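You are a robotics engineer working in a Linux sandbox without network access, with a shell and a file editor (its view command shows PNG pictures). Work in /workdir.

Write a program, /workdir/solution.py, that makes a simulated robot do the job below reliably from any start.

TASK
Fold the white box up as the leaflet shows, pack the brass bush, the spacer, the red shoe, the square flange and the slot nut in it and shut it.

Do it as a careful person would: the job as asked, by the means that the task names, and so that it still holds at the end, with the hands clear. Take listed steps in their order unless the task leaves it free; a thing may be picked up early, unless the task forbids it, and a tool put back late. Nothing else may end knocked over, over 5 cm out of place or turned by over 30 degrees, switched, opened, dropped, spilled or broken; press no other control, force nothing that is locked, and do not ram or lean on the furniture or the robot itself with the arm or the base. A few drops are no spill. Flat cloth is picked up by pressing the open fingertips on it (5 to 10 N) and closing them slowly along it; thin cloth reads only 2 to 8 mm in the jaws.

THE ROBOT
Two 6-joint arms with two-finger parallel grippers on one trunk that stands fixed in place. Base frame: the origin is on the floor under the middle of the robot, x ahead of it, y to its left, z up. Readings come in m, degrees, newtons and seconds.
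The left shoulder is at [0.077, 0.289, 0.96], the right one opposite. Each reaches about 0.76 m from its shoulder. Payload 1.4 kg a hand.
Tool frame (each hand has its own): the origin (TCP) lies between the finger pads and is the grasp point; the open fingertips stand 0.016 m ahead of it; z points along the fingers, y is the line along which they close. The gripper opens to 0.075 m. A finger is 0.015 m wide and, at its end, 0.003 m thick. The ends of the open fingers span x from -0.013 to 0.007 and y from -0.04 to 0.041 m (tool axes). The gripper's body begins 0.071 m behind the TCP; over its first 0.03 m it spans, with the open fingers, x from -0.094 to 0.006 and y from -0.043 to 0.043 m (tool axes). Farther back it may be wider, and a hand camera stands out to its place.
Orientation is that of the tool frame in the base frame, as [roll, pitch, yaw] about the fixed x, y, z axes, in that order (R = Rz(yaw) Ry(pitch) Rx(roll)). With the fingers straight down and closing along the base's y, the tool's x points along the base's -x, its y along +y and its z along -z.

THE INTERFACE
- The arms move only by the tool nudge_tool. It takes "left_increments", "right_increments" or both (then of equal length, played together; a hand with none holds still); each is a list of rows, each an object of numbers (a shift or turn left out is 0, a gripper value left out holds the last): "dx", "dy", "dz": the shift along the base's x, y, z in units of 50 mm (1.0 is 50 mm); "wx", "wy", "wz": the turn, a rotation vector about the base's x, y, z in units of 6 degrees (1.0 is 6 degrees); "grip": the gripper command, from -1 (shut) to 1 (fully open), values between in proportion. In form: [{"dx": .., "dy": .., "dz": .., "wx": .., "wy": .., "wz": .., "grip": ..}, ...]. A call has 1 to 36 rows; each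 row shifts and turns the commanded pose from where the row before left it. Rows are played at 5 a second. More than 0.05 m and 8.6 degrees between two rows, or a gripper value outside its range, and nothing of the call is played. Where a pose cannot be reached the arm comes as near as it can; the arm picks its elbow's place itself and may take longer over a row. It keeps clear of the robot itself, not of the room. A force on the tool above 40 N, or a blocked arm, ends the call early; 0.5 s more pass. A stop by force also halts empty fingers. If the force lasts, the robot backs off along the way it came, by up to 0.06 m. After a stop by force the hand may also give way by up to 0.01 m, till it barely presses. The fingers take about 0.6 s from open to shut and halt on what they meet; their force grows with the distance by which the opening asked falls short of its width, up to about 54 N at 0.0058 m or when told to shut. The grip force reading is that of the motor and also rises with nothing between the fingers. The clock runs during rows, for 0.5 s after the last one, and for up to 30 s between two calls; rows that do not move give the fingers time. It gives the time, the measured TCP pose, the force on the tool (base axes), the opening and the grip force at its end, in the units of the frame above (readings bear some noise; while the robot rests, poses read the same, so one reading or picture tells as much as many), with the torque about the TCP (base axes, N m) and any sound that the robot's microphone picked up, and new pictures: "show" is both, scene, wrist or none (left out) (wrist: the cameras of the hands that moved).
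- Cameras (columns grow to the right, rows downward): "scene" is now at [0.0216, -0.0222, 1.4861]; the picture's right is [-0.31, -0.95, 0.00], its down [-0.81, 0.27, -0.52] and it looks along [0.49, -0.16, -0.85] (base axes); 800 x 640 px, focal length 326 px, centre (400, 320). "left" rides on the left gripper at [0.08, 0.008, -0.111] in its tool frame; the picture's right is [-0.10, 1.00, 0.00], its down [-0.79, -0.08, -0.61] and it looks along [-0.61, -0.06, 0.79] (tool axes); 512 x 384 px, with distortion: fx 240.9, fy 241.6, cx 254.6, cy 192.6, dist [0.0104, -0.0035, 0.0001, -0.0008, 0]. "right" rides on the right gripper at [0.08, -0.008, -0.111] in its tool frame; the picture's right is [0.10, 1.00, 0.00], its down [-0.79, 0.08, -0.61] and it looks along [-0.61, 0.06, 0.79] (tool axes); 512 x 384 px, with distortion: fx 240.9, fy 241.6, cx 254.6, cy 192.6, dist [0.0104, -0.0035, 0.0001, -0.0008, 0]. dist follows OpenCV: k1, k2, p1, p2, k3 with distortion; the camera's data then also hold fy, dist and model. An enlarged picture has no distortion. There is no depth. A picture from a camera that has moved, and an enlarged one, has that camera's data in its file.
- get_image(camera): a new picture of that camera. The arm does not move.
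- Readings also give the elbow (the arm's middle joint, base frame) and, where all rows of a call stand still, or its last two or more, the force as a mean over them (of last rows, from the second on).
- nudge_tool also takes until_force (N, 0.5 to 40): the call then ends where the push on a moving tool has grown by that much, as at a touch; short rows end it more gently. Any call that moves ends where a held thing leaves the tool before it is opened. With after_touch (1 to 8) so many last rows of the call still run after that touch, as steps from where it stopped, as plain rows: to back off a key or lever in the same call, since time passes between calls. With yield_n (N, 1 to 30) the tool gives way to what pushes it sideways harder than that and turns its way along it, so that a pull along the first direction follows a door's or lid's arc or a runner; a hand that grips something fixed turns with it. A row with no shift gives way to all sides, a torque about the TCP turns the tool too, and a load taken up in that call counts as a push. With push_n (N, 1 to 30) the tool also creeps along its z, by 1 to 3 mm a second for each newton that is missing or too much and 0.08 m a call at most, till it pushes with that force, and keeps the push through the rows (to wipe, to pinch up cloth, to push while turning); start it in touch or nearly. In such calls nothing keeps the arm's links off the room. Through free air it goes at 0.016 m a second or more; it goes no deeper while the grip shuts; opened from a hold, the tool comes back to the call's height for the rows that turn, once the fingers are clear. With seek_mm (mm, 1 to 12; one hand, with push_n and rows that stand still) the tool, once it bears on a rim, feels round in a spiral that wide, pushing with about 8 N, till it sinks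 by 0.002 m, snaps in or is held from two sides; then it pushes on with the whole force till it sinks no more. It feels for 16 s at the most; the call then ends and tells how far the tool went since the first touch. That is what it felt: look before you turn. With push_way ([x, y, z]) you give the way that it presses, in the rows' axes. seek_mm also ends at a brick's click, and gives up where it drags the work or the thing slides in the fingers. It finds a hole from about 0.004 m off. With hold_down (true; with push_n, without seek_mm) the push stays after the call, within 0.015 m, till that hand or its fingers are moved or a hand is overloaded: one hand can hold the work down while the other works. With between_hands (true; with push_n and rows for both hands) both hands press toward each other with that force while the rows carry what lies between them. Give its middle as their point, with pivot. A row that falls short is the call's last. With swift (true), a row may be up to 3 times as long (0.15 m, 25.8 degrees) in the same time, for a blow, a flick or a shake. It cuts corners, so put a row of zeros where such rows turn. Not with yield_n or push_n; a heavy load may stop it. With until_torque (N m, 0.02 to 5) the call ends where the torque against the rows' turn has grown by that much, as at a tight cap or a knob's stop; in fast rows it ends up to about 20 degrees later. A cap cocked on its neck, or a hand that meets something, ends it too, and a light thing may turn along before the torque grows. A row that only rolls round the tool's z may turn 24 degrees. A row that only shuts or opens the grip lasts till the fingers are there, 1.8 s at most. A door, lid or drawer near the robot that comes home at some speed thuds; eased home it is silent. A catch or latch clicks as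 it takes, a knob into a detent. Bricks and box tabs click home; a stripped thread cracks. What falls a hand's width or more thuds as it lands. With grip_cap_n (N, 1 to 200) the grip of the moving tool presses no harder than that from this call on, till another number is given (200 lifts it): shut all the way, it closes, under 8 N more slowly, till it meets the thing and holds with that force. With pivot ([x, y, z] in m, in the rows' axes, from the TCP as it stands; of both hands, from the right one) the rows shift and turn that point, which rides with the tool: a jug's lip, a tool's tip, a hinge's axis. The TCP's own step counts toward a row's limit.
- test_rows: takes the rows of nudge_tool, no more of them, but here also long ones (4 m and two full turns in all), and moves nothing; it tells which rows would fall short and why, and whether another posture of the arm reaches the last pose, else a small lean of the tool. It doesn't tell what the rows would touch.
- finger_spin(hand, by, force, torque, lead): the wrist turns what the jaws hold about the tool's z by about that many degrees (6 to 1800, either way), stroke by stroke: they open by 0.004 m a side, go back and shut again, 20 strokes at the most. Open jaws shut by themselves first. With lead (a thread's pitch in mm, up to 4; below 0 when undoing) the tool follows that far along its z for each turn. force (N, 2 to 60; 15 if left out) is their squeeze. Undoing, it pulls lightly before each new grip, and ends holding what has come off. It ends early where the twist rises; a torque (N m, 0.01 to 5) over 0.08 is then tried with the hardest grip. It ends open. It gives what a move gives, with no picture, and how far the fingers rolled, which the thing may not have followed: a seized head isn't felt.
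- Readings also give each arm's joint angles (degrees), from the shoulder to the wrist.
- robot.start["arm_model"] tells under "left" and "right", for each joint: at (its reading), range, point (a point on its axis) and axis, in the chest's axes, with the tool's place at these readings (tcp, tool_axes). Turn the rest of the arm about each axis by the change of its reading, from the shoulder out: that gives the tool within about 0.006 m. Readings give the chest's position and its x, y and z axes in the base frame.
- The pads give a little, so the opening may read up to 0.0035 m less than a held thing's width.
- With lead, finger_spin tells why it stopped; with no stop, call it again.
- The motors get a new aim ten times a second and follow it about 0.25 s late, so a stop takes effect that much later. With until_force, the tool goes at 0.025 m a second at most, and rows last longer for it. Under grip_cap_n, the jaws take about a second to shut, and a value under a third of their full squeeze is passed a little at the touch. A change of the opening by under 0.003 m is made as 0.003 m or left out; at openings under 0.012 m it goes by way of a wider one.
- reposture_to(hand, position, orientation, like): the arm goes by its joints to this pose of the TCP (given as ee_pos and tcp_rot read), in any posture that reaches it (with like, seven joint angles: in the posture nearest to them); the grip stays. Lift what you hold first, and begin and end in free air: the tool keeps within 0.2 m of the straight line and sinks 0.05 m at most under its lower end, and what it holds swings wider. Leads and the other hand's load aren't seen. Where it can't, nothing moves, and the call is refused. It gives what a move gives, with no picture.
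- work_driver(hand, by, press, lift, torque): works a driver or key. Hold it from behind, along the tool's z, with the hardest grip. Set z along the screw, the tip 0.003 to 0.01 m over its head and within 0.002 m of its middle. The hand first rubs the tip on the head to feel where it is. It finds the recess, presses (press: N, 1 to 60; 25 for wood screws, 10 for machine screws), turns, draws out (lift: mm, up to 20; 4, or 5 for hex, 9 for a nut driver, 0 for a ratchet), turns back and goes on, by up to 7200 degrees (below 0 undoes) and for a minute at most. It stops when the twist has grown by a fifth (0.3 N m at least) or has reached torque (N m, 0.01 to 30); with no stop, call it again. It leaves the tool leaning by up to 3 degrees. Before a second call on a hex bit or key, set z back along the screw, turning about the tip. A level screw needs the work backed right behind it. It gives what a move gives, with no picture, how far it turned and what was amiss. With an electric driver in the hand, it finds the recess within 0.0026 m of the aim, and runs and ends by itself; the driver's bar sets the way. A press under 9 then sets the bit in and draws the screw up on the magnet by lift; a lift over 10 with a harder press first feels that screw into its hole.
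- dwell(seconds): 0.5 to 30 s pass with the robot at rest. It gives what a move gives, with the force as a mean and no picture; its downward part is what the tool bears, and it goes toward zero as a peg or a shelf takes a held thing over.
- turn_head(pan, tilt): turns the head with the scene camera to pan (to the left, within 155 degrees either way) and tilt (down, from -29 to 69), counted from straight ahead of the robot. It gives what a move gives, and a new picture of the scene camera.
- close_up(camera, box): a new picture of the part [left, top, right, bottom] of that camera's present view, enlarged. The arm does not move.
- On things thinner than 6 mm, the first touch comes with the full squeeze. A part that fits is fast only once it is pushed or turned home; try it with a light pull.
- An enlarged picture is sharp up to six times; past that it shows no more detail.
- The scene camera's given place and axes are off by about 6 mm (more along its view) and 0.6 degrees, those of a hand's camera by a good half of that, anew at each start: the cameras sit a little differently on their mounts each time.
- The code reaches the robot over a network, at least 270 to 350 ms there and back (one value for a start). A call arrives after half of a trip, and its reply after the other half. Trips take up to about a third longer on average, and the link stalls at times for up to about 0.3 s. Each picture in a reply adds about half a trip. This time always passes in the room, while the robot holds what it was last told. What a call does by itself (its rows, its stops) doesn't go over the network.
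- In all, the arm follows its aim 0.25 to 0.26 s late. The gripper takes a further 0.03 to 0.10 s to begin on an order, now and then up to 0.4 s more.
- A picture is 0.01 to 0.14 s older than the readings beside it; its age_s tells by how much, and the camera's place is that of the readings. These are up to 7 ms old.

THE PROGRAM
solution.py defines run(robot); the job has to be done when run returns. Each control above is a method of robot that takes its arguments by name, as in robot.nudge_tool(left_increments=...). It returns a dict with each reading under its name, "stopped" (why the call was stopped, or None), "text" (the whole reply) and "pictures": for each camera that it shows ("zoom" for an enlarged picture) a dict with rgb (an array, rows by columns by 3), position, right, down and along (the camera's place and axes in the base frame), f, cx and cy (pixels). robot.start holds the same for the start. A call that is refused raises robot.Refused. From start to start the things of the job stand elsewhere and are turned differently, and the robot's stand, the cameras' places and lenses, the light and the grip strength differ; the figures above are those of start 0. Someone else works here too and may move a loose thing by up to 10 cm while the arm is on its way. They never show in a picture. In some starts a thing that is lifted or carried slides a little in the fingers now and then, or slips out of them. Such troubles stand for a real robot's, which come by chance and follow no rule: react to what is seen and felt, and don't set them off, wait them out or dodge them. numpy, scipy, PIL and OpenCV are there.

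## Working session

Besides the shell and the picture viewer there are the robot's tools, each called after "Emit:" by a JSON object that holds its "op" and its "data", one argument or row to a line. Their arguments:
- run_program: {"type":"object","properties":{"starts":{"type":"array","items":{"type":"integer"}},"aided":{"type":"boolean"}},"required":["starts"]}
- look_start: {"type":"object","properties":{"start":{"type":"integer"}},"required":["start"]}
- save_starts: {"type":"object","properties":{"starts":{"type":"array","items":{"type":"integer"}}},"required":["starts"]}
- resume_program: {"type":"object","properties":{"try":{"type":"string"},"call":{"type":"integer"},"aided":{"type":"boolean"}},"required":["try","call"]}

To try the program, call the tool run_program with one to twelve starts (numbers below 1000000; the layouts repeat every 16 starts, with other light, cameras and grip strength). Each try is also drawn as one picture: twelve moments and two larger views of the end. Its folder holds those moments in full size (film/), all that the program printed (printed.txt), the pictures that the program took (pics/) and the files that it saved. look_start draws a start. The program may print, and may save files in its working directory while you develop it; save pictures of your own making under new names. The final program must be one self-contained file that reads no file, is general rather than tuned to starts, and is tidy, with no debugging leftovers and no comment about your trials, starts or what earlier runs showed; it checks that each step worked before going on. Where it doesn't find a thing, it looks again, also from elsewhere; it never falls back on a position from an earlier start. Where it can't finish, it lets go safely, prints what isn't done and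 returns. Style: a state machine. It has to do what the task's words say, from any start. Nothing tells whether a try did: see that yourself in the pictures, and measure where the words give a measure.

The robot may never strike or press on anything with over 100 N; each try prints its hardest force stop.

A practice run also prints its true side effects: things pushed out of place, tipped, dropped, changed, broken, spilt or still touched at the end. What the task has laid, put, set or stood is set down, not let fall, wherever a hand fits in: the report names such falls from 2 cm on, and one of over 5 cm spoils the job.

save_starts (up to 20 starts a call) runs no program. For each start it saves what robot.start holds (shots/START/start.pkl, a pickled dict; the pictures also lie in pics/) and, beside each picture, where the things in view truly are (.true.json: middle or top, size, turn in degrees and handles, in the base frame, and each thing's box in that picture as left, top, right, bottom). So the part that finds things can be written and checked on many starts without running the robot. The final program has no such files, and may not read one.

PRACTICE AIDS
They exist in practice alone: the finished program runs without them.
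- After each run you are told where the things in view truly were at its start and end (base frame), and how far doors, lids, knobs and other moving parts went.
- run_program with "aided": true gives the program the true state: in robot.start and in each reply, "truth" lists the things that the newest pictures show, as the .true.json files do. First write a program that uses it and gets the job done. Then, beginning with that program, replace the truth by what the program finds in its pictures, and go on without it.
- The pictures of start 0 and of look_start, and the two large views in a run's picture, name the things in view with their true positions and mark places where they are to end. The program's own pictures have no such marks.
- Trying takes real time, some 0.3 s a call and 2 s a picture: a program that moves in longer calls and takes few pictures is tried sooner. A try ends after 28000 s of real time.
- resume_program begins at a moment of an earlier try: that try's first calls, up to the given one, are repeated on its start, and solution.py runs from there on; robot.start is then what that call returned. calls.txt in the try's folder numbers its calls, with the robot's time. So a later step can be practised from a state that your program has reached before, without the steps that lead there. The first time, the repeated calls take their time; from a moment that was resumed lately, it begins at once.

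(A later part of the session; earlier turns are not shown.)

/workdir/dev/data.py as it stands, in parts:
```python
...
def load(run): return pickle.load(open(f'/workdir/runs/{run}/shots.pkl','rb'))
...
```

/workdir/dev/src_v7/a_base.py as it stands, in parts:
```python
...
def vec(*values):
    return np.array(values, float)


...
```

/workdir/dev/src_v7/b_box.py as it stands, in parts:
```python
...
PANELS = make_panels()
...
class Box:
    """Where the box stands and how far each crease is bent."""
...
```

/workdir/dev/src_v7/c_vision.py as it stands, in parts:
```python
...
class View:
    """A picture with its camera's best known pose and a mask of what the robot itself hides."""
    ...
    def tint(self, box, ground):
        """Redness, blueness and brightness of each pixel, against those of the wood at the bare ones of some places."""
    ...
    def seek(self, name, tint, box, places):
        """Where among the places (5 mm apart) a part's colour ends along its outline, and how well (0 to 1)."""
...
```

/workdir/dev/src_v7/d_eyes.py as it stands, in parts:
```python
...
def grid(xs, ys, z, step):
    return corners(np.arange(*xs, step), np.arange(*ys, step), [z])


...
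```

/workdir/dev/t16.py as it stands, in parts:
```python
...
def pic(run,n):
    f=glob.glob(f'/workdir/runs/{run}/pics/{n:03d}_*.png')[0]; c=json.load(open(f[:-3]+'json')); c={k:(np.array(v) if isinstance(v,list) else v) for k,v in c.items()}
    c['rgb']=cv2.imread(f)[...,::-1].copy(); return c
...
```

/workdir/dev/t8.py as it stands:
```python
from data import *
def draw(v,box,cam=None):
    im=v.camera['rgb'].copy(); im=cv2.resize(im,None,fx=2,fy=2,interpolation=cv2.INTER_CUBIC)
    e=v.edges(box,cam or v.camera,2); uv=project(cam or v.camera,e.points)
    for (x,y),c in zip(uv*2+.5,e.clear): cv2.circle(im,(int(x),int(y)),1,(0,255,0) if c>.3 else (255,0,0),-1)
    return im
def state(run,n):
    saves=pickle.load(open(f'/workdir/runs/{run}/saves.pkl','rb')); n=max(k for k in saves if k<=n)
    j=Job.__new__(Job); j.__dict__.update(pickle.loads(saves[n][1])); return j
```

```bash
cd /workdir/dev; cat src/d_cell.py; cat t16.py | head -40; sed -n 400,668p ../runs/137_start2118/calls.txt | awk '{printf "%s:%s:%s ", $1,$2,substr($4,1,5)} END{print ""}'
```

```text
# ------------------------------------------------------------------------------------------ motion

class Cell:
    """The robot: moves along ways and pictures with corrected cameras."""

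    def __init__(self, robot):
        self.robot = robot
        self.left, self.right = Arm("left", robot.start), Arm("right", robot.start)
        self.arms = self.left, self.right
        self.scene = robot.start["pictures"]["scene"]
        self.scene_error = np.zeros(6)
        self.clicks = 0
        self.awkward = False  # whether an arm has fallen short since the box was last moved
        self.table = self.edge = self.line = self.box = None

    def other(self, arm):
        return self.right if arm is self.left else self.left

    def out_of_reach(self, arm):
        self.awkward = True
        return Setback(f"the {arm.name} arm cannot reach far enough")

    def call(self, control, **arguments):
        try:
            reply = getattr(self.robot, control)(**arguments)
        except self.robot.Refused as refusal:
            raise Setback(f"{control} was refused: {refusal}") from None
        self.clicks += str(reply.get("heard")).count("click")
        if "left_ee_pos" in reply:
            for arm in self.arms:
                arm.update(reply)
        return reply

    def plan(self, courses, step, swing):
        """Commands that take the arms through their ways on straight lines, step (mm) or swing (degrees) at a time."""
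        commands, joints = [], {arm: arm.q for arm in courses}
        for number in range(len(next(iter(courses.values())))):
            legs = {arm: ([arm.aim, *ways][number], ways[number]) for arm, ways in courses.items()}
            count = int(0.98 + max(max(0.5, 1000 * np.linalg.norm(goal.p - start.p) / step,
                                       np.degrees(np.linalg.norm(log_rot(goal.R @ start.R.T))) / swing,
                                       np.linalg.norm((goal.load - start.load)[:3]) / 5)
                                   for start, goal in legs.values()))
            for share in np.arange(1, count + 1) / count:
                commands.append({})
                for arm, (start, goal) in legs.items():
                    order, joints[arm], room = arm.order(between(start, goal, share), joints[arm])
                    if room < 0:
                        raise self.out_of_reach(arm)
                    commands[-1][arm] = Way(*order, goal.gap)
        return commands

    def play(self, commands, holding=False, **options):
        """Sends commands as rows. Card that springs out of the jaws ends a call; the rest is then sent anew."""
        while commands:
            last = {arm: Way(*arm.command) for arm in commands[0]}
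            rows, owners = {arm: [] for arm in last}, []
            for number, command in enumerate(commands[:30]):
                deltas = {arm: np.r_[(way.p - last[arm].p) / 0.05, np.degrees(log_rot(way.R @ last[arm].R.T)) / 6]
                          for arm, way in command.items()}
                parts = int(1.02 + max(max(np.linalg.norm(delta[:3]), np.linalg.norm(delta[3:]) / 1.4)
                                       for delta in deltas.values()))
                if len(owners) + parts > 36:
                    break
                for arm, way in command.items():
                    row = dict(zip(("dx", "dy", "dz", "wx", "wy", "wz"), map(float, deltas[arm] / parts)))
                    if way.gap is not None:
                        row["grip"] = float(np.clip(2 * way.gap / OPEN - 1, -1, 1))
                    rows[arm] += [row] * parts
                owners, last = owners + [number] * parts, command
            resting = {arm: (arm.read, arm.command) for arm in self.arms if arm not in rows}
            reply = self.call("nudge_tool", **{arm.name + "_increments": rows[arm] for arm in rows}, **options)
            trouble = reply["stopped"] or "".join(re.findall(r".*(?:reach|commanded pose).*", reply["text"]))
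            if not trouble:
                for arm, way in last.items():
                    arm.command = way[:2]
                commands = commands[owners[-1] + 1:]
                continue
            for arm in rows:
                arm.yield_command()
            for holder, (read, pressing) in resting.items():
                if "commanded pose" in trouble:
                    holder.command = read
                    self.play([{holder: Way(*pressing)}] * 2)
            self.left.adrift = self.right.adrift = True
            row = re.search(r"row (\d+).*left the tool", trouble)
            if not row:
                raise Setback(f"a move was stopped ({trouble})")
            if holding:
                raise Slip("what the jaws held has slipped out")
            commands = commands[owners[int(row[1]) - 1]:]

    def anchor(self, arm):
        """A stop leaves the commanded pose known only roughly; this sets it anew, in free air."""
        p, R = arm.command
        self.call("reposture_to", hand=arm.name, position=p.tolist(), like=np.insert(arm.q, 2, 0).tolist(),
                  orientation=Rotation.from_matrix(R).as_euler("xyz", degrees=True).tolist())
        arm.adrift = False

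    def move(self, arm, ways, step=30, swing=7, rest=0, along=None, **options):
        """Takes an arm through ways, and the other arm at the same time through the ways given as along."""
        courses = {arm: ways, self.other(arm): along} if along else {arm: ways}
        commands = self.plan(courses, step, swing)
        try:
            self.play(commands + commands[-1:] * rest, **options)
        except Setback as trouble:
            if "force" in str(trouble) and any(way.load[2] < -10 for way in ways):
                arm.vigour = max(0.85 * arm.vigour, 0.6)
            raise
        for moved, course in courses.items():
            moved.aim = course[-1]._replace(gap=None)
            if not moved.aim.load.any() and np.linalg.norm(moved.read[0] - moved.command[0]) > 0.04:
                moved.yield_command()
                moved.adrift = True
                raise Setback(f"the {moved.name} hand has not followed its command")

    def headroom(self, low, high):
        """The height that a hand of this extent keeps over the raised lid and over the things beyond the line."""
        heights = [0]
        if self.line is not None and high[1] > self.line + 0.01 and high[0] > self.edge + 0.2:
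            heights.append(self.table + 0.15)
        if self.box and 15 < self.box.slope("back") < 100:
            rim = self.box.place(self.box.edges())
            heights.extend(rim[((rim > low - 0.02) & (rim < high + 0.02))[:, :2].all(1), 2] + 0.015)
        return max(heights)

    def travel(self, arm, goal, onward=(), **options):
        """Swings the joints evenly to a way in free air, high over what stands in between, and goes straight onward."""
        def heights(way):
            points = way.p + np.vstack(hand_hulls(OPEN)) @ way.R.T / 1000
            return points[:, 2].min(), self.headroom(points.min(0), points.max(0))

        _, end, room = arm.order(goal)
        if room < 0:
            raise self.out_of_reach(arm)
        begin, ways = arm.order(arm.aim, arm.q)[1], []
        count = int(np.abs(end - begin).max() / 8) + 1
        for share in np.arange(1, count) / count:
            q = begin + share * (end - begin)
            way = arm.way_at(q, goal.gap)
            low, needed = heights(way)
            dip = max((1 - share) * heights(arm.aim)[0] + share * heights(goal)[0], needed) - low
            raised = arm.above(way, 1000 * dip) if dip > 0.002 else way
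            ways.append(raised if arm.order(raised, q)[2] > 0 else way)
        self.move(arm, [*ways, goal, *onward], step=40, swing=8, **options)
        if arm.adrift:
            self.anchor(arm)
        else:
            arm.trim = np.clip(arm.trim + 0.2 * (arm.aim.p - arm.pose().p), -0.006, 0.006)

    def rise(self, arm, height):
        """Takes the load off, then lifts the hand by some millimetres."""
        eased = [arm.aim._replace(load=np.zeros(6))] * 2 if arm.aim.load.any() else []
        self.move(arm, [*eased, arm.above(arm.aim, height)])

    def park(self, arm):
        """Swings the arm out to its side, where it hides nothing from the scene camera."""
        aside = Way(*arm.chain(vec(-45, 0, 95, 72, 90, 0))[:2])
        if np.linalg.norm(arm.aim.p - aside.p) > 0.03:
            self.travel(arm, aside)

    def hulls(self):
        """Convex pieces of both arms in the base frame."""
        cube, pieces = corners(*[(-0.045, 0.045)] * 3), []
        for arm in self.arms:
            hand, joints = arm.pose(), arm.chain(arm.q)[2]
            pieces += [hand.p + hull @ hand.R.T / 1000 for hull in hand_hulls(arm.gap)]
            pieces += [np.vstack([a + cube, b + cube]) for a, b in zip(joints[1:-1], joints[2:])]
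        return pieces

    def hand_view(self, arm):
        camera = self.call("get_image", camera=arm.name)["pictures"][arm.name]
        own, hulls = 9 * self.arms.index(arm), self.hulls()
        return View(corrected(camera, arm.basis(arm.q) @ arm.errors, arm.read[0]),
                    hulls[own:own + 3] + hulls[9 - own:18 - own])

    def scene_view(self, middle=None, radius=0.0):
        """A new picture of the scene camera, or of its part round a point."""
        if middle is None:
            camera = self.call("get_image", camera="scene")["pictures"]["scene"]
        else:
            half = self.scene["f"] * radius / np.linalg.norm(middle - self.scene["position"])
            u, v = project(self.scene, middle)
            window = [float(edge) for edge in (u - half, v - 0.8 * half, u + half, v + 0.8 * half)]
            camera = self.call("close_up", camera="scene", box=window)["pictures"]["zoom"]
        return View(corrected(camera, self.scene_error, self.scene["position"]), self.hulls())

    def face(self, point):
        """Turns the head to a point."""
        ray = point - self.scene["position"]
        pan, down = np.degrees([np.arctan2(ray[1], ray[0]), np.arctan2(-ray[2], np.hypot(*ray[:2]))])
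        self.scene = self.call("turn_head", pan=float(pan), tilt=float(min(down, 69)))["pictures"]["scene"]
from t8 import *
import json
def pic(run,n):
    f=glob.glob(f'/workdir/runs/{run}/pics/{n:03d}_*.png')[0]; c=json.load(open(f[:-3]+'json')); c={k:(np.array(v) if isinstance(v,list) else v) for k,v in c.items()}
    c['rgb']=cv2.imread(f)[...,::-1].copy(); return c
if __name__=='__main__':
  box=Box(.396,-.111,5,.74,{**dict.fromkeys(PANELS,90.),'floor':0,'back':42,'lid':6})
  for n in (554,556,564,566,636,646,648):
    v=View(pic('133_start2011',n),[]); v.hidden[190:]=1; before=vec(.444,.153,.74)
    ground=grid((before[0]-.1,before[0]+.1),before[1]+vec(-.1,.1),.74,.01); places=grid(before[0]+vec(-.04,.04),before[1]+vec(-.04,.04),.74,.005)
    t=v.tint(box,ground); s,sc=v.seek('brass bush',t,box,places)
    pts,out=PARTS['brass bush'].silhouette(0,s.p-v.camera['position'])
    tin=np.array([sample(t[...,k],project(v.camera,s.p+(pts-2*out)/1000)) for k in range(3)]); tout=np.array([sample(t[...,k],project(v.camera,s.p+(pts+2*out)/1000)) for k in range(3)])
    print(n,(s.p*1000).round(),round(sc,2),'in',(100*np.median(tin,1)).round(),'out',(100*np.median(tout,1)).round(), 'bare',round(v.seek('brass bush',t,box,places+(-.06,.03,0))[1],2))
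400:988.5:nudge 401:988.9:get_i 402:994.7:nudge 403:998.6:nudge 404:1000.5:nudge 405:1002.5:nudge 406:1003.8:nudge 407:1007.0:nudge 408:1007.4:get_i 409:1013.2:nudge 410:1017.3:nudge 411:1019.2:nudge 412:1021.1:nudge 413:1022.4:nudge 414:1025.1:nudge 415:1027.2:nudge 416:1032.7:nudge 417:1037.7:nudge 418:1038.1:close 419:1045.0:nudge 420:1045.4:get_i 421:1048.8:nudge 422:1050.1:nudge 423:1052.0:nudge 424:1055.1:nudge 425:1057.6:nudge 426:1060.6:nudge 427:1062.7:nudge 428:1063.1:get_i 429:1067.1:nudge 430:1068.9:nudge 431:1076.1:nudge 432:1078.7:nudge 433:1081.6:nudge 434:1084.0:nudge 435:1084.4:get_i 436:1087.9:nudge 437:1089.3:nudge 438:1091.2:nudge 439:1094.3:nudge 440:1097.7:nudge 441:1101.0:nudge 442:1103.4:nudge 443:1103.8:get_i 444:1107.3:nudge 445:1108.6:nudge 446:1110.5:nudge 447:1113.1:nudge 448:1116.5:nudge 449:1119.8:nudge 450:1122.1:nudge 451:1125.2:nudge 452:1127.4:nudge 453:1127.8:get_i 454:1133.9:nudge 455:1134.3:close 456:1141.5:nudge 457:1141.8:get_i 458:1144.8:nudge 459:1146.1:nudge 460:1148.0:nudge 461:1155.2:nudge 462:1157.7:nudge 463:1160.2:nudge 464:1162.1:nudge 465:1162.4:get_i 466:1165.6:nudge 467:1166.8:nudge 468:1168.8:nudge 469:1175.9:nudge 470:1178.4:nudge 471:1181.3:nudge 472:1183.2:nudge 473:1183.7:get_i 474:1186.7:nudge 475:1188.1:nudge 476:1190.0:nudge 477:1197.1:nudge 478:1199.7:nudge 479:1202.5:nudge 480:1204.5:nudge 481:1204.9:get_i 482:1207.9:nudge 483:1209.4:nudge 484:1211.2:nudge 485:1218.4:nudge 486:1221.9:nudge 487:1225.0:nudge 488:1227.0:nudge 489:1227.3:get_i 490:1230.8:nudge 491:1232.1:nudge 492:1234.0:nudge 493:1236.5:nudge 494:1239.8:nudge 495:1243.2:nudge 496:1245.5:nudge 497:1248.5:nudge 498:1250.4:nudge 499:1250.8:get_i 500:1257.0:nudge 501:1257.4:close 502:1261.4:nudge 503:1261.8:get_i 504:1265.0:nudge 505:1267.0:nudge 506:1274.0:nudge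 507:1276.6:nudge 508:1279.3:nudge 509:1281.2:nudge 510:1281.6:get_i 511:1284.8:nudge 512:1286.8:nudge 513:1293.9:nudge 514:1296.4:nudge 515:1299.1:nudge 516:1301.0:nudge 517:1301.4:get_i 518:1304.5:nudge 519:1306.5:nudge 520:1313.6:nudge 521:1316.5:nudge 522:1319.6:nudge 523:1321.5:nudge 524:1321.9:get_i 525:1325.5:nudge 526:1325.9:close 527:1333.0:nudge 528:1333.5:get_i 529:1336.6:nudge 530:1338.3:nudge 531:1344.6:nudge 532:1345.0:get_i 533:1350.0:nudge 534:1355.4:nudge 535:1358.9:nudge 536:1360.5:nudge 537:1365.9:nudge 538:1366.3:close 539:1372.1:nudge 540:1379.1:nudge 541:1380.3:nudge 542:1384.0:nudge 543:1391.0:nudge 544:1392.5:nudge 545:1395.2:nudge 546:1397.3:nudge 547:1402.6:nudge 548:1405.5:nudge 549:1406.0:close 550:1408.5:close 551:1409.9:close 552:1416.0:nudge 553:1416.4:get_i 554:1418.8:nudge 555:1419.2:get_i 556:1421.2:nudge 557:1423.6:nudge 558:1425.3:nudge 559:1428.9:nudge 560:1430.9:nudge 561:1432.8:nudge 562:1434.3:nudge 563:1441.0:nudge 564:1441.4:close 565:1444.3:close 566:1445.5:close 567:1452.2:nudge 568:1452.8:get_i 569:1455.1:nudge 570:1455.5:get_i 571:1457.6:nudge 572:1459.7:nudge 573:1461.2:nudge 574:1464.8:nudge 575:1466.7:nudge 576:1468.7:nudge 577:1470.2:nudge 578:1476.4:nudge 579:1476.8:close 580:1479.4:close 581:1480.7:close 582:1489.2:nudge 583:1489.6:get_i 584:1492.2:nudge 585:1492.5:get_i 586:1496.3:nudge 587:1497.6:nudge 588:1499.2:nudge 589:1501.0:nudge 590:1506.1:nudge 591:1507.2:repos 592:1507.6:close 593:1510.7:close 594:1512.2:close 595:1521.0:nudge 596:1521.4:get_i 597:1523.8:nudge 598:1524.2:get_i 599:1527.0:nudge 600:1529.1:nudge 601:1530.7:nudge 602:1534.3:nudge 603:1536.2:nudge 604:1538.1:nudge 605:1539.6:nudge 606:1546.2:nudge 607:1546.7:close 608:1549.8:close 609:1551.2:close 610:1560.3:nudge 611:1560.8:get_i 612:1563.3:nudge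 613:1563.8:get_i 614:1566.1:nudge 615:1568.1:nudge 616:1569.7:nudge 617:1575.1:nudge 618:1577.1:nudge 619:1578.9:nudge 620:1580.4:nudge 621:1586.2:nudge 622:1586.7:close 623:1589.0:close 624:1590.1:close 625:1598.6:nudge 626:1599.0:get_i 627:1601.4:nudge 628:1601.9:get_i 629:1604.1:nudge 630:1606.4:nudge 631:1607.9:nudge 632:1612.5:nudge 633:1614.4:nudge 634:1616.3:nudge 635:1617.8:nudge 636:1624.1:nudge 637:1624.5:close 638:1626.9:close 639:1628.5:close 640:1635.3:nudge 641:1635.7:get_i 642:1638.7:nudge 643:1640.4:nudge 644:1643.3:nudge 645:1644.4:repos 646:1650.1:nudge 647:1652.8:nudge 648:1655.0:nudge 649:1658.5:nudge 650:1662.2:nudge 651:1662.5:close 652:1666.9:nudge 653:1667.3:close 654:1674.3:nudge 655:1677.6:nudge 656:1679.8:nudge 657:1681.2:nudge 658:1683.0:nudge 659:1684.7:nudge 660:1686.0:nudge 661:1691.5:nudge 662:1695.8:nudge 663:1696.2:close 664:1704.6:nudge 665:1708.2:nudge 666:1710.2:nudge 667:1716.2:nudge 668:1716.7:close 
```

```bash
cd /workdir; ls runs/137_start2118/pics | sed -n '1,400p' | tr '\n' ' ' | cut -c1-3000; echo; python3 - <<'E'
import glob,cv2,numpy as np
r='/workdir/runs/137_start2118/pics/'
ims=[]
for n in (580,581,583,585,594,596,598,608):
    f=glob.glob(r+f'{n:03d}_*.png')
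    if not f: continue
    im=cv2.resize(cv2.imread(f[0]),(512,400)); cv2.putText(im,str(n),(5,20),0,.7,(0,0,255),2); ims.append(im)
while len(ims)%4: ims.append(ims[0]*0)
cv2.imwrite('/workdir/tmp/m.png',np.vstack([np.hstack(ims[i:i+4]) for i in range(0,len(ims),4)]))
E
```

```text
000_left.json 000_left.png 000_right.json 000_right.png 000_scene.json 000_scene.png 004_scene.json 004_scene.png 005_scene.json 005_scene.png 006_zoom.json 006_zoom.png 007_zoom.json 007_zoom.png 008_scene.json 008_scene.png 010_right.json 010_right.png 013_right.json 013_right.png 015_right.json 015_right.png 020_left.json 020_left.png 022_left.json 022_left.png 025_left.json 025_left.png 027_left.json 027_left.png 030_zoom.json 030_zoom.png 031_zoom.json 031_zoom.png 032_zoom.json 032_zoom.png 035_left.json 035_left.png 037_left.json 037_left.png 050_zoom.json 050_zoom.png 051_zoom.json 051_zoom.png 052_zoom.json 052_zoom.png 055_left.json 055_left.png 057_left.json 057_left.png 069_zoom.json 069_zoom.png 070_zoom.json 070_zoom.png 072_zoom.json 072_zoom.png 075_left.json 075_left.png 077_left.json 077_left.png 088_zoom.json 088_zoom.png 089_zoom.json 089_zoom.png 090_zoom.json 090_zoom.png 094_left.json 094_left.png 096_left.json 096_left.png 107_zoom.json 107_zoom.png 108_zoom.json 108_zoom.png 109_zoom.json 109_zoom.png 112_left.json 112_left.png 114_left.json 114_left.png 124_zoom.json 124_zoom.png 125_zoom.json 125_zoom.png 127_zoom.json 127_zoom.png 135_zoom.json 135_zoom.png 136_zoom.json 136_zoom.png 137_zoom.json 137_zoom.png 140_left.json 140_left.png 153_zoom.json 153_zoom.png 155_zoom.json 155_zoom.png 156_zoom.json 156_zoom.png 158_left.json 158_left.png 170_zoom.json 170_zoom.png 171_zoom.json 171_zoom.png 172_zoom.json 172_zoom.png 174_right.json 174_right.png 176_right.json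 176_right.png 179_right.json 179_right.png 181_right.json 181_right.png 183_right.json 183_right.png 187_left.json 187_left.png 189_left.json 189_left.png 191_left.json 191_left.png 193_left.json 193_left.png 195_left.json 195_left.png 198_left.json 198_left.png 200_left.json 200_left.png 202_zoom.json 202_zoom.png 203_zoom.json 203_zoom.png 204_zoom.json 204_zoom.png 206_right.json 206_right.png 214_right.json 214_right.png 222_right.json 222_right.png 231_right.json 231_right.png 233_right.json 233_right.png 241_right.json 241_right.png 249_right.json 249_right.png 256_right.json 256_right.png 264_right.json 264_right.png 267_left.json 267_left.png 270_right.json 270_right.png 278_right.json 278_right.png 280_right.json 280_right.png 288_right.json 288_right.png 292_zoom.json 292_zoom.png 293_zoom.json 293_zoom.png 294_zoom.json 294_zoom.png 303_zoom.json 303_zoom.png 304_zoom.json 304_zoom.png 305_zoom.json 305_zoom.png 307_right.json 307_right.png 310_left.json 310_left.png 320_left.json 320_left.png 332_zoom.json 332_zoom.png 333_zoom.json 333_zoom.png 334_zoom.json 334_zoom.png 336_right.json 336_right.png 339_left.json 339_left.png 347_left.json 347_left.png 354_left.json 354_left.png 365_left.json 365_left.png 373_left.json 373_left.png 379_right.json 379_right.png 382_left.json 382_left.png 390_left.json 390_left.png 394_right.json 394_right.png 397_left.json 397_left.png 407_zoom.json 407_zoom.png 408_zoom.json 408_zoom.png 409_zoom.json 409_zoom.p
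```

View /workdir/tmp/m.png

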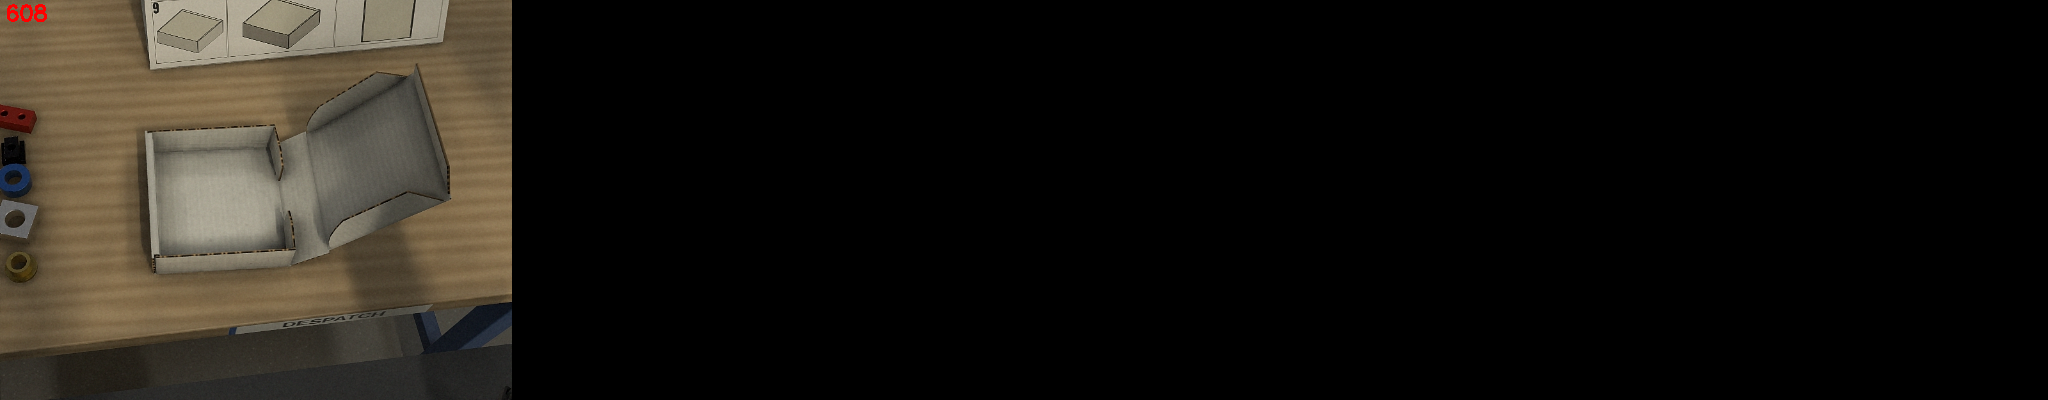

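```bash
cd /workdir; ls runs/137_start2118/pics | grep png | awk -F_ '$1>600' | tr '\n' ' '; python3 - <<'E'
import glob,cv2,numpy as np,os
r='/workdir/runs/137_start2118/pics/'
fs=[f for f in sorted(glob.glob(r+'*.png')) if int(os.path.basename(f)[:3])>605]
print(len(fs))
ims=[]
for f in fs[11:27]:
    im=cv2.resize(cv2.imread(f),(480,372)); cv2.putText(im,os.path.basename(f),(5,20),0,.7,(0,0,255),2); ims.append(im)
while len(ims)%4: ims.append(ims[0]*0)
cv2.imwrite('/workdir/tmp/m.png',np.vstack([np.hstack(ims[i:i+4]) for i in range(0,len(ims),4)]))
E
```

```text
608_zoom.png 609_zoom.png 610_zoom.png 612_left.png 614_left.png 624_zoom.png 625_zoom.png 626_zoom.png 628_left.png 630_left.png 639_zoom.png 640_zoom.png 641_zoom.png 643_left.png 645_left.png 652_zoom.png 653_zoom.png 654_zoom.png 657_left.png 659_left.png 668_zoom.png 669_zoom.png 670_zoom.png 672_left.png 674_left.png 683_zoom.png 684_zoom.png 685_zoom.png 687_left.png 690_left.png 699_zoom.png 700_zoom.png 701_zoom.png 703_left.png 713_zoom.png 715_zoom.png 726_zoom.png 731_zoom.png 38
```

View /workdir/tmp/m.png

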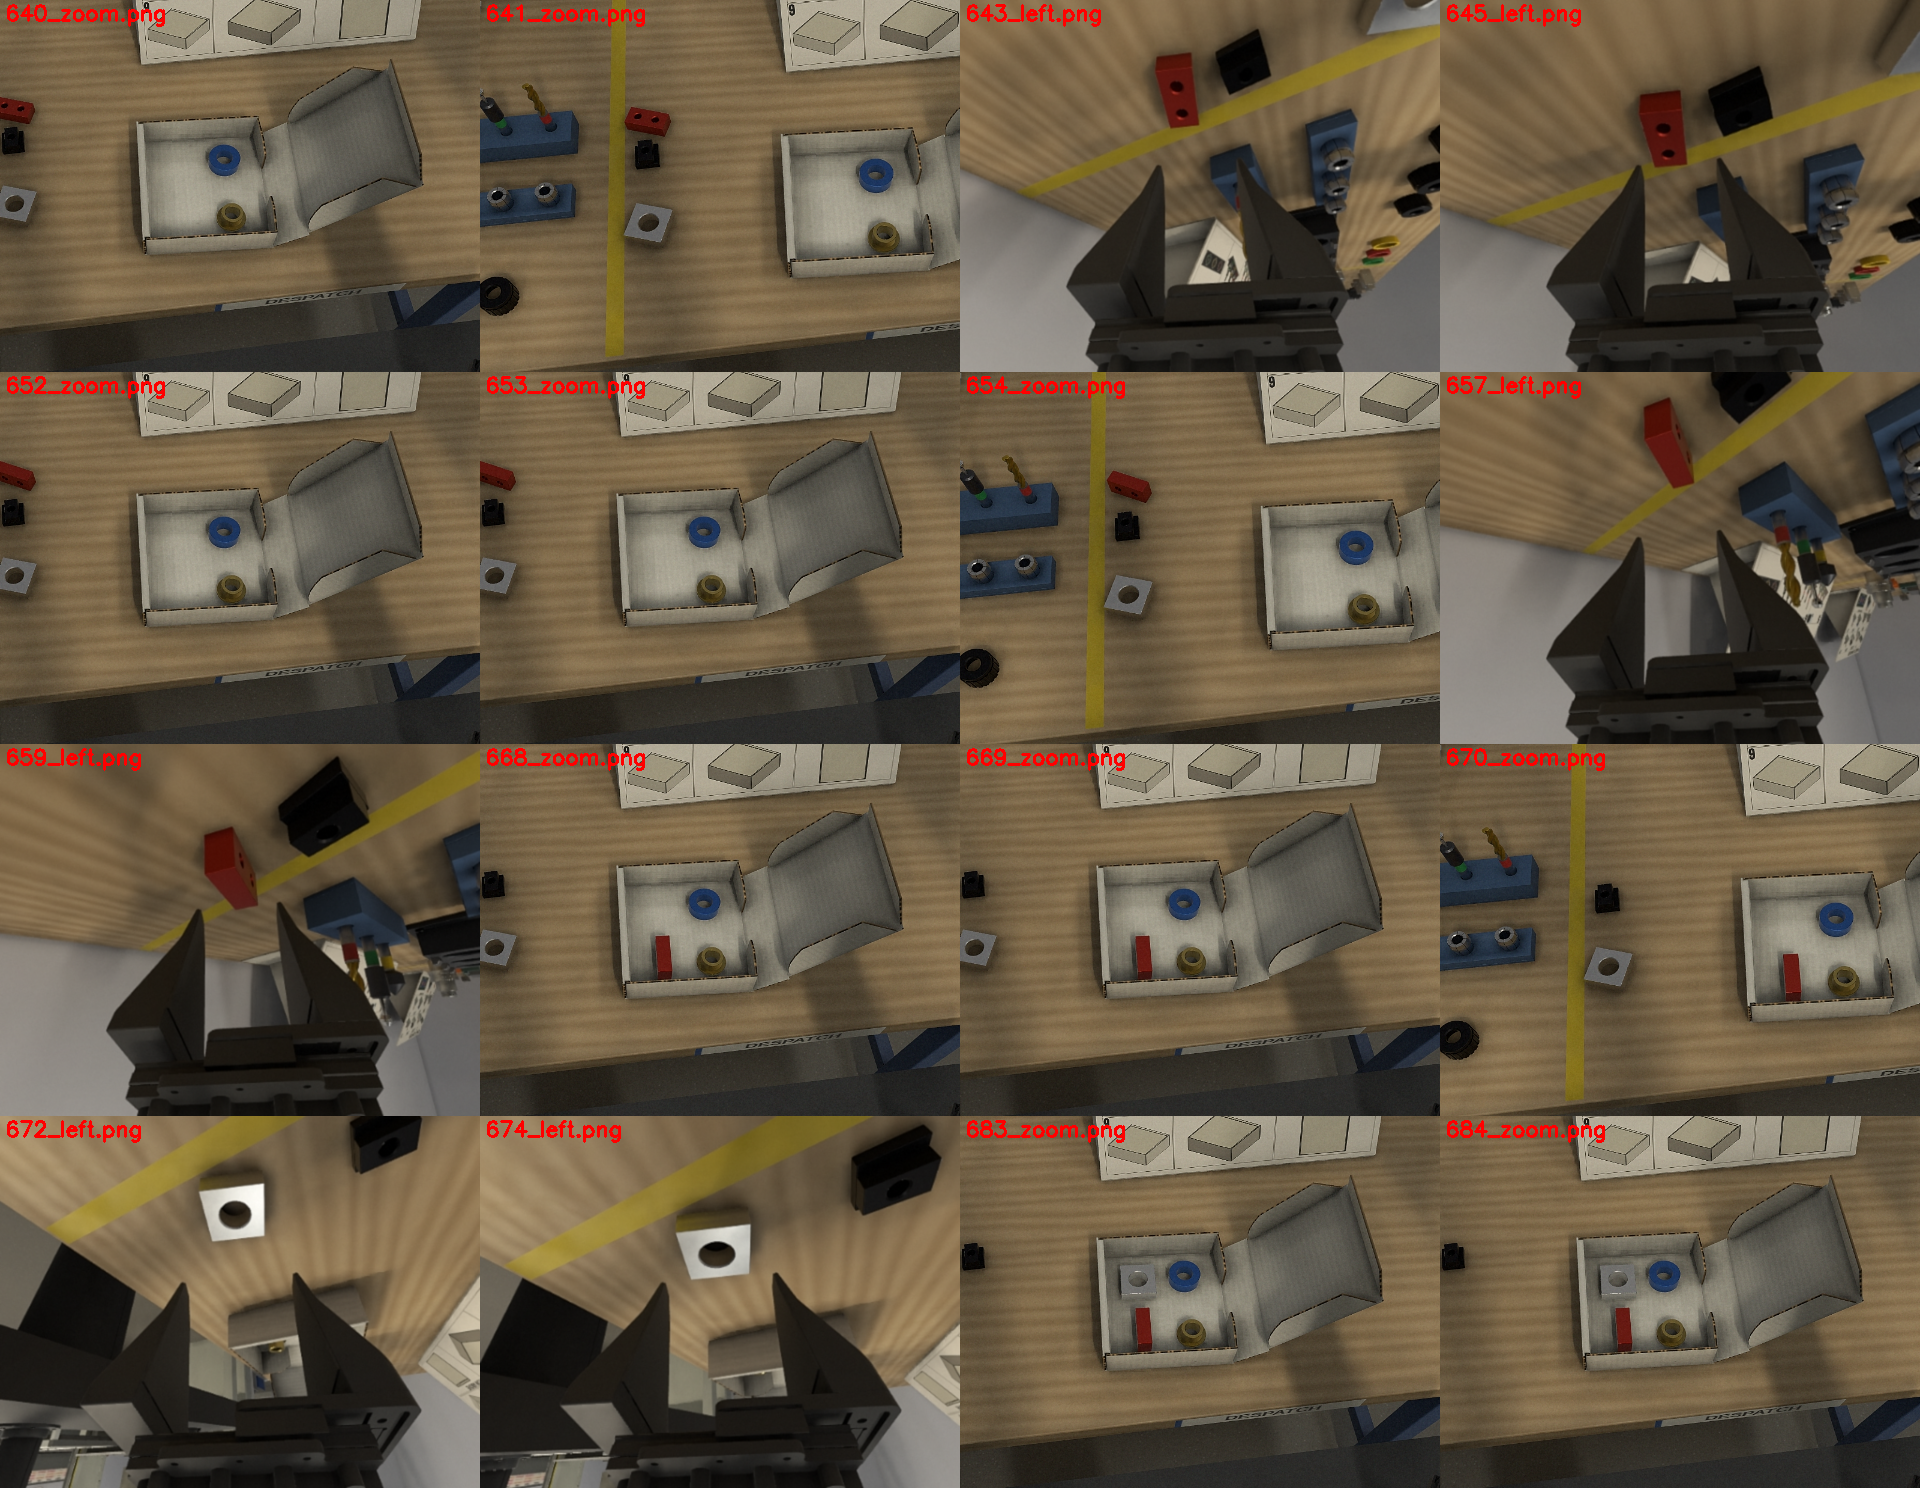

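```bash
cd /workdir/dev; grep -n "def " src/d_eyes.py src/c_vision.py; sed -n '/def find_parts/,$p' src/d_eyes.py; sed -n '/def tint/,$p' src/c_vision.py; sed -n '/^class Part/,$p' src/b_box.py
```

```text
src/d_eyes.py:9:def grid(xs, ys, z, step):
src/d_eyes.py:16:    def __init__(self, robot):
src/d_eyes.py:20:    def expect(self, **angles):
src/d_eyes.py:23:    def box_view(self):
src/d_eyes.py:26:    def find_blank(self):
src/d_eyes.py:46:    def find_line(self):
src/d_eyes.py:57:    def locate(self):
src/d_eyes.py:70:    def locate_by(self, arm, flap=None):
src/d_eyes.py:87:    def check_hand(self, arm):
src/d_eyes.py:98:    def outlooks(self):
src/d_eyes.py:108:    def ground(self, near=None):
src/d_eyes.py:114:    def find_parts(self):
src/d_eyes.py:130:    def find_part(self, name, arm, reach):
src/c_vision.py:5:def project(camera, points):
src/c_vision.py:17:def corrected(camera, correction, about):
src/c_vision.py:24:def sample(image, uv):
src/c_vision.py:28:def paint_hull(mask, camera, points):
src/c_vision.py:54:def merit(edges):
src/c_vision.py:58:def match(edges, among=True):
src/c_vision.py:66:    def __init__(self, camera, hulls):
src/c_vision.py:76:    def shows(self, uv):
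src/c_vision.py:79:    def outline(self, box, camera, stride=1):
src/c_vision.py:100:    def edges(self, box, camera, reach, stride=1):
src/c_vision.py:119:    def slide(self, box, reach, swing):
src/c_vision.py:134:    def fit(self, box, about, spread, bend, correction=np.zeros(6), reaches=(8, 6, 4, 3, 2, 2)):
src/c_vision.py:160:    def search(self, fit, flap, about, spread):
src/c_vision.py:173:    def track(self, box, about, spread, reach, bent=(), suspect=()):
src/c_vision.py:189:    def tint(self, box, ground):
src/c_vision.py:198:    def seek(self, name, tint, box, places):
src/c_vision.py:200:        def scores(places, yaws, width):
src/c_vision.py:201:            def at(image, points):
src/c_vision.py:215:        def refine(place, yaw):
    def find_parts(self):
        places = grid((self.edge + 0.005, self.edge + 0.52), (self.line - 0.8, self.line + 0.13), self.table, 0.005)
        found = dict.fromkeys(PARTS, (None, 0))
        for number, view in enumerate(self.outlooks()):
            tint = view.tint(self.box, self.ground())
            for name in PARTS:
                if found[name][1] < (0.8 if number < 2 else 0.55):
                    found[name] = max(found[name], view.seek(name, tint, self.box, places),
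                                      key=lambda option: option[1])
            worst = min(found, key=lambda name: found[name][1])
            if found[worst][1] > (0.55 if number else 0.8):
                break
        if found[worst][1] < 0.42:
            raise Setback(f"the {worst} is not in sight")
        self.parts = {name: spot for name, (spot, _) in found.items()}

    def find_part(self, name, arm, reach):
        """Where the hand has to go for a part that is within reach (m) of where the head saw it.

        The distance, which the hand's camera cannot tell, stays as the head saw it.
        """
        view, before = self.hand_view(arm), self.parts[name].p
        shifts = grid((-0.03, 0.031), (-0.03, 0.031), 0, 0.005)
        places = vec(*before[:2], self.table) + shifts[np.linalg.norm(shifts, axis=1) < reach]
        spot, score = view.seek(name, view.tint(self.box, self.ground(before)), self.box, places)
        if score < 0.35 or np.linalg.norm(spot.p - before) > reach + 0.003:
            raise Setback(f"the {name} is no longer in its place")
        ray = unit(spot.p - view.camera["position"])
        return Spot(spot.p - ray / ray[2] * np.clip((spot.p - before) @ ray * ray[2], -0.005, 0.005), spot.yaw)
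    def tint(self, box, ground):
        """Redness, blueness and brightness of each pixel, against those of the wood at the bare ones of some places."""
        uv = project(self.camera, ground)
        uv = uv[self.shows(uv) & np.isinf(box.covers(box.local(self.camera["position"]), box.local(ground)))]
        if not len(uv):
            raise Setback("no bare table is in view")
        red, green, blue = (tone - np.median(sample(tone, uv)) for tone in self.tone.transpose(2, 0, 1))
        return np.dstack([red - green, blue - green, (red + green + blue) / 3])

    def seek(self, name, tint, box, places):
        """Where among the places (5 mm apart) a part's colour ends along its outline, and how well (0 to 1)."""
        def scores(places, yaws, width):
            def at(image, points):
                return sample(image, project(self.camera, places[:, None] + points / 1000))

            table = []
            for yaw in yaws:
                points, out = part.silhouette(yaw, places.mean(0) - self.camera["position"])
                inner, outer = (at(unlike, points + side * out) for side in (-width, width))
                table.append((np.clip(outer - inner, -1, 1) * np.clip(3 - inner, 0, 1)).mean(1))
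            if not part.pit:
                return np.array(table)
            rim, pit = (CIRCLE[::2] * (part.pit / 2 + step) + part.tiers[-1][2] * Z for step in (2.25, -2.25))
            shade = np.clip((at(tint[..., 2], rim) - at(tint[..., 2], pit)) / 0.4, -1, 1)
            return 0.65 * np.array(table) + 0.35 * (shade * np.clip(4 - at(unlike, rim), 0, 1)).mean(1)

        def refine(place, yaw):
            place = place + CARD / 1000 * Z * np.isfinite(box.covers(box.local(place + Z), box.local(place[None])))
            near = place + corners(*[np.arange(-0.006, 0.0061, 0.001)] * 2, [0])
            yaws = vec(0) if part.round else yaw + np.arange(-15, 16, 3)
            table = scores(near, yaws, 1.5) + scores(near, yaws, 3)
            weight = np.exp(40 * (table - table.max()))
            return Spot(np.average(near, 0, weight.sum(0)), np.average(yaws, 0, weight.sum(1))), table.max() / 2

        part = PARTS[name]
        unlike = np.where(self.hidden, 9, np.linalg.norm((tint - part.colour) / part.tolerance, axis=2))
        probes = places[:, None] + (11 * CIRCLE[::4] + 12 * Z) / 1000
        alike = (sample(unlike, project(self.camera, probes)) < 2.5).sum(1)
        places, found = places[alike >= min(3, alike.max())], []
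        yaws = vec(0) if part.round else np.arange(0, 90 if part.span(0) == part.span(90) else 180, 15)
        table = scores(places, yaws, 3.5)
        for _ in range(3):
            turned, best = np.unravel_index(table.argmax(), table.shape)
            found.append(refine(places[best], yaws[turned]))
            table[:, np.linalg.norm(places - places[best], axis=1) < 0.02] = -1
        return max(found, key=lambda option: option[1])

class Part(namedtuple("Part", "round tiers colour tolerance slot bore pit", defaults=(0, 0))):
    """Whether it is round, its length and width at some heights (mm), its tint and its place in the box.

    A bore is a hole at which the tint ends; a pit is one that has the part's own hue, but is darker than its rim.
    """

    @property
    def length(self):
        return self.tiers[0][0]

    def span(self, across):
        return self.tiers[0][0 if across else 1]

    def rings(self, yaw):
        """Points (mm) round each tier, and the level directions out of them."""
        ring = CIRCLE if self.round else CIRCLE / np.abs(CIRCLE).max(1, keepdims=True)
        rings = np.array([ring * (length / 2, width / 2, 0) + height * Z for length, width, height in self.tiers])
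        return rings @ turn(Z, yaw).T, (ring if self.round else np.trunc(ring)) @ turn(Z, yaw).T

    def silhouette(self, yaw, sight):
        """Points (mm) at which the part's colour is seen to end along a line of sight, and the directions out of it."""
        rings, out = self.rings(yaw)
        points = rings[dot(rings - sight * rings[..., 2:] / sight[2], out)[..., 0].argmax(0), np.arange(len(out))]
        if self.bore:
            bore = CIRCLE[::2] * self.bore / 2 + self.tiers[-1][2] * Z
            return np.vstack([points, bore]), np.vstack([out, -CIRCLE[::2]])
        return points, out


CIRCLE = np.array([(cos(angle), sin(angle), 0) for angle in np.arange(5.625, 360, 11.25)])
PARTS = {
    "brass bush": Part(True, [(38, 38, 0), (38, 38, 3), (28, 28, 20)],
                       (0.04, -0.4, -0.65), (0.08, 0.17, 0.45), (-44, -31), pit=19.5),
    "spacer": Part(True, [(42, 42, 0), (42, 42, 17)], (-0.48, 0.62, -0.75), (0.17, 0.2, 0.7), (44, -31)),
    "red shoe": Part(False, [(52, 26, 0), (52, 26, 18)], (0.95, 0.05, -0.85), (0.2, 0.2, 0.6), (-38, 31)),
    "square flange": Part(False, [(46, 46, 16)], (-0.15, 0.31, 0.14), (0.06, 0.08, 0.5), (40, 29), bore=26),
    "slot nut": Part(False, [(32, 30, 0), (32, 30, 8), (32, 18, 20)],
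                     (-0.13, 0.26, -1.6), (0.15, 0.25, 0.35), (-1, -33))}

# The room kept for the other job's things, from the yellow line's front end; the taller ones stand farther back.
NEIGHBOURS = np.vstack([corners((depth - 0.02, depth, depth + 0.02), np.arange(start, 0.3, 0.02),
                                np.arange(top, 0, -0.02))
                        for depth, start, top in ((0.09, 0.095, 0.025), (0.21, 0.045, 0.045), (0.31, 0.045, 0.125))])

# The middle of a part's foot and the heading of its length.
Spot = namedtuple("Spot", "p yaw")


def crown(name, spot):
    """Points round the tiers of a part."""
    return spot.p + np.vstack(PARTS[name].rings(spot.yaw)[0]) / 1000


def grip(place, heading, lean, gap):
    """The way at which the fingers stand on both sides of a part's foot."""
    R = turn(Z, heading) @ ahead(lean)
    middle = R @ vec(0, 0, 8)
    return Way(place + vec(-middle[0], -middle[1], 4.5 - R[2] @ fingertip(R)) / 1000, R, gap)
```

```bash
cd /workdir/dev; cat > t28.py <<'E'
from t16 import *
run='137_start2118'
box=Box(.406,-.102,-2,.74,{**dict.fromkeys(PANELS,90.),'floor':0,'back':42,'lid':6})
v=View(pic(run,641),[])
ground=grid((.3,.6),(.05,.2),.74,.01)
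t=v.tint(box,ground)
places=grid((.3,.7),(0,.3),.74,.005)
for n in ('red shoe','slot nut'):
    s,sc=v.seek(n,t,box,places); print('head',n,(s.p*1000).round(1),round(s.yaw,1),round(sc,2))
    if n=='red shoe': before=s.p
for n in (643,645,657,659):
    v=View(pic(run,n),[]); v.hidden[190:]=1
    ground=grid((before[0]-.1,before[0]+.1),before[1]+vec(-.1,.1),.74,.01); places=grid(before[0]+vec(-.04,.04),before[1]+vec(-.04,.04),.74,.005)
    t=v.tint(box,ground); s,sc=v.seek('red shoe',t,box,places)
    print(n,(s.p*1000).round(1),round(s.yaw,1),round(sc,2), (v.camera['position']*1000).round(), v.camera['along'].round(2), v.camera['right'].round(2))
E
python3 t28.py; sed -n 580,591p ../runs/137_start2118/calls.txt
```

```text
head red shoe [566. 133. 740.] 69.0 0.98
head slot nut [514.  135.7 740. ] 0.3 1.0
643 [583.8 142.  740. ] 71.9 1.0 [513.  27. 908.] [ 0.4  0.8 -0.5] [-0.9  0.4 -0. ]
645 [580.3 140.6 740. ] 71.9 0.86 [517.  24. 866.] [ 0.4  0.8 -0.5] [-0.9  0.4 -0. ]
657 [593.3 135.9 740. ] 64.3 0.48 [486.  33. 877.] [ 0.7  0.7 -0.2] [-0.7  0.7  0. ]
659 [596.4 133.5 740. ] 61.2 0.56 [484.  31. 835.] [ 0.7  0.7 -0.2] [-0.7  0.7  0. ]
580 1479.4 s close_up
581 1480.7 s close_up
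582 1489.2 s nudge_tool
583 1489.6 s get_image
584 1492.2 s nudge_tool
585 1492.5 s get_image
586 1496.3 s nudge_tool
587 1497.6 s nudge_tool
588 1499.2 s nudge_tool
589 1501.0 s nudge_tool
590 1506.1 s nudge_tool
591 1507.2 s reposture_to
```

```bash
cd /workdir/dev; sed -n 1,78p src/c_vision.py; grep -n "def hand_hulls" -A16 src/a_base.py; grep -n "def order" -A32 src/a_base.py; grep -n "def wrap" -A4 src/a_base.py; python3 -c "
import json;print(json.load(open('/workdir/runs/137_start2118/pics/645_left.json')))"
```

```text
# ------------------------------------------------------------------------------------------ vision

def project(camera, points):
    ray = (points - camera["position"]) @ np.c_[camera["right"], camera["down"], camera["along"]]
    depth = np.maximum(ray[..., 2], 1e-3)
    x, y = ray[..., 0] / depth, ray[..., 1] / depth
    if "dist" in camera:
        k1, k2, p1, p2 = camera["dist"][:4]
        r = np.minimum(x * x + y * y, 4)
        grow = 1 + k1 * r + k2 * r * r
        x, y = x * grow + 2 * p1 * x * y + p2 * (r + 2 * x * x), y * grow + p1 * (r + 2 * y * y) + 2 * p2 * x * y
    return np.stack([camera["cx"] - 0.5 + camera["f"] * x, camera["cy"] - 0.5 + camera.get("fy", camera["f"]) * y], -1)


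def corrected(camera, correction, about):
    """The camera turned about a point by the first three numbers and shifted by the last three."""
    R = exp_rot(correction[:3])
    return dict(camera, position=R @ (camera["position"] - about) + about + correction[3:],
                **{axis: R @ camera[axis] for axis in ("right", "down", "along")})


def sample(image, uv):
    return map_coordinates(image, [uv[..., 1], uv[..., 0]], order=1, mode="nearest")


def paint_hull(mask, camera, points):
    ahead = (points - camera["position"]) @ camera["along"] > 0.01
    if ahead.sum() > 2:
        hull = cv2.convexHull(np.clip(project(camera, points[ahead]), -2e4, 2e4).astype("i4"))
        cv2.fillConvexPoly(mask, hull, 1)


# Points of the box's rim as a picture shows them: their numbers and places in the base frame, the nearest edge's
# place and normal in the picture, how clear that edge is (0 to 1) and a weight for its length.
Edges = namedtuple("Edges", "chosen points uv normal clear weight")

# A box and a correction of the camera that match a picture, the correction's covariance, and the edges found.
Fit = namedtuple("Fit", "box correction doubt edges")

# For each flap the angles that are tried when it is not seen where it should be.
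BENDS = {**{side: [{side: angle} for angle in np.arange(0, 112, 2.5)]
            + [{side: angle, side + " front ear": ear, side + " back ear": ear}
               for angle in np.arange(70, 101, 2.5) for ear in (-12, -25, -38)] for side in SIDES},
         "back": [{"back": back, "lid": lid} for back in range(0, 94, 3) for lid in range(0, 96, 4) if lid < back + 20],
         "top": [{"front": front, "top": min(0.9 * slope, 60 + slope / 7),
                  "inner": slope - min(0.9 * slope, 60 + slope / 7)}
                 for front in range(0, 94, 5) for slope in range(0, 181, 5) if slope < 125 + front],
         **{name: [{name: angle} for angle in range(-60, 115, 3)] for name in PANELS if name.endswith(" ear")},
         **{name: [{name: angle} for angle in np.arange(0, 115, 2.5)] for name in LID_FLAPS}}


def merit(edges):
    return edges.weight @ (edges.clear - 0.4)


def match(edges, among=True):
    """The share of these edges that were found; it is low if there are only few."""
    return np.sum(edges.weight * among * (edges.clear > 0.3)) / (np.sum(edges.weight * among) + 3)


class View:
    """A picture with its camera's best known pose and a mask of what the robot itself hides."""

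    def __init__(self, camera, hulls):
        self.camera, self.heeded = camera, np.arange(len(RIM_PANEL))
        self.tone = np.log(cv2.GaussianBlur(camera["rgb"].astype("f4"), (0, 0), 0.7) + 12)
        self.white = 1.7 * self.tone[..., 2] - 0.7 * self.tone[..., 0]
        hidden = np.zeros(self.white.shape, "u1")
        for hull in hulls:
            paint_hull(hidden, camera, hull)
        self.hidden = cv2.dilate(hidden, np.ones((15, 15), "u1"))
        self.hidden[:4] = self.hidden[-4:] = self.hidden[:, :4] = self.hidden[:, -4:] = 1

    def shows(self, uv):
        return sample(self.hidden, uv) == 0

109:def hand_hulls(gap):
110-    """Convex pieces of a hand (tool axes, mm): two fingers, rail, motor and camera."""
111-    sections = ((16, -6, 6.5, 0, 3), (-35, -53, 7, 1, 17), (-54, -95, 7.5, 2, 24), (-72, -95, 7.5, 2, 27))
112-    fingers = [np.vstack([corners((x0, x1), (side * (gap / 2 + y0), side * (gap / 2 + y1)), (z,))
113-                          for z, x0, x1, y0, y1 in sections]) for side in (1, -1)]
114-    return fingers + [corners((-95, 8), (-43, 43), (-92, -65)), corners((-74, -14), (-30, 30), (-190, -92)),
115-                      corners((-14, 95), (-20, 20), (-132, -100))]
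116-
117-
118-def clearance(way, points):
119-    """About how many millimetres the hand stays away from points."""
120-    local = np.c_[1000 * (points - way.p) @ way.R, np.ones(len(points))]
121-    return min((local @ ConvexHull(hull).equations.T).max(1).min() for hull in hand_hulls(way.gap))
122-
123-
124-class Arm:
125-    """Kinematics of one arm, a fitted model of how it differs from its readings, and its command."""
222:    def order(self, way, q=SEED):
223-        """The pose to command so that the tool truly stands at a way and exerts its load, the joints, their room."""
224-        for _ in range(2):
225-            error = self.error(q)
226-            p, R = way.p - error[3:], exp_rot(-error[:3]) @ way.R
227-            q, reached = self.solve(p, R, q)
228-        now_p, now_R, _, J = self.chain(q)
229-        wound = q + np.degrees(self.vigour * J.T @ way.load * (1 / self.STIFFNESS + self.FLEX))
230-        wound_p, wound_R = self.chain(wound)[:2]
231-        room = min(np.min([q, wound] - self.range[:, 0]), np.min(self.range[:, 1] - [q, wound]), q[2] / 2 - 10)
232-        bulk = wound_p + self.BULK @ wound_R.T
233-        off_trunk = 1000 * np.maximum(bulk[:, 0] - 0.16, np.abs(bulk[:, 1]) - 0.24).min()
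234-        room = max(min(room, off_trunk - 6), 0) if reached and off_trunk > 0 else -1.0
235-        return (p + self.trim + wound_p - now_p, wound_R @ now_R.T @ R), q, room
236-
237-    def give(self, way, push):
238-        """The millimetres by which the arm yields to a downward push of a fingertip that does not slide."""
239-        J = self.chain(self.order(way)[1])[3][:3]
240-        return 1000 * self.vigour * push / np.linalg.inv(J * (1 / self.STIFFNESS + self.FLEX) @ J.T)[2, 2]
241-
242-    def margin(self, ways):
243-        """The least room in degrees that the joints have at these ways; below zero if out of reach."""
244-        least, q = 90.0, self.SEED
245-        for way in ways:
246-            _, q, room = self.order(way, q)
247-            least = min(least, room)
248-            if least < 0:
249-                break
250-        return least
251-
252-    def way_at(self, q, gap=None):
253-        (p, R), error = self.chain(q)[:2], self.error(q)
254-        return Way(p + error[3:], exp_rot(error[:3]) @ R, gap)
52:def wrap(degrees, period=360):
53-    return (degrees + period / 2) % period - period / 2
54-
55-
56-def skew(v):
{'position': [0.5167, 0.0238, 0.8656], 'right': [-0.9147, 0.4041, -0.0084], 'down': [0.1855, 0.4383, 0.8795], 'along': [0.3591, 0.8029, -0.4759], 'f': 240.9, 'cx': 254.6, 'cy': 192.6, 'fy': 241.6, 'dist': [0.0104, -0.0035, 0.0001, -0.0008, 0], 'model': 'radial', 'age_s': 0.034}
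```

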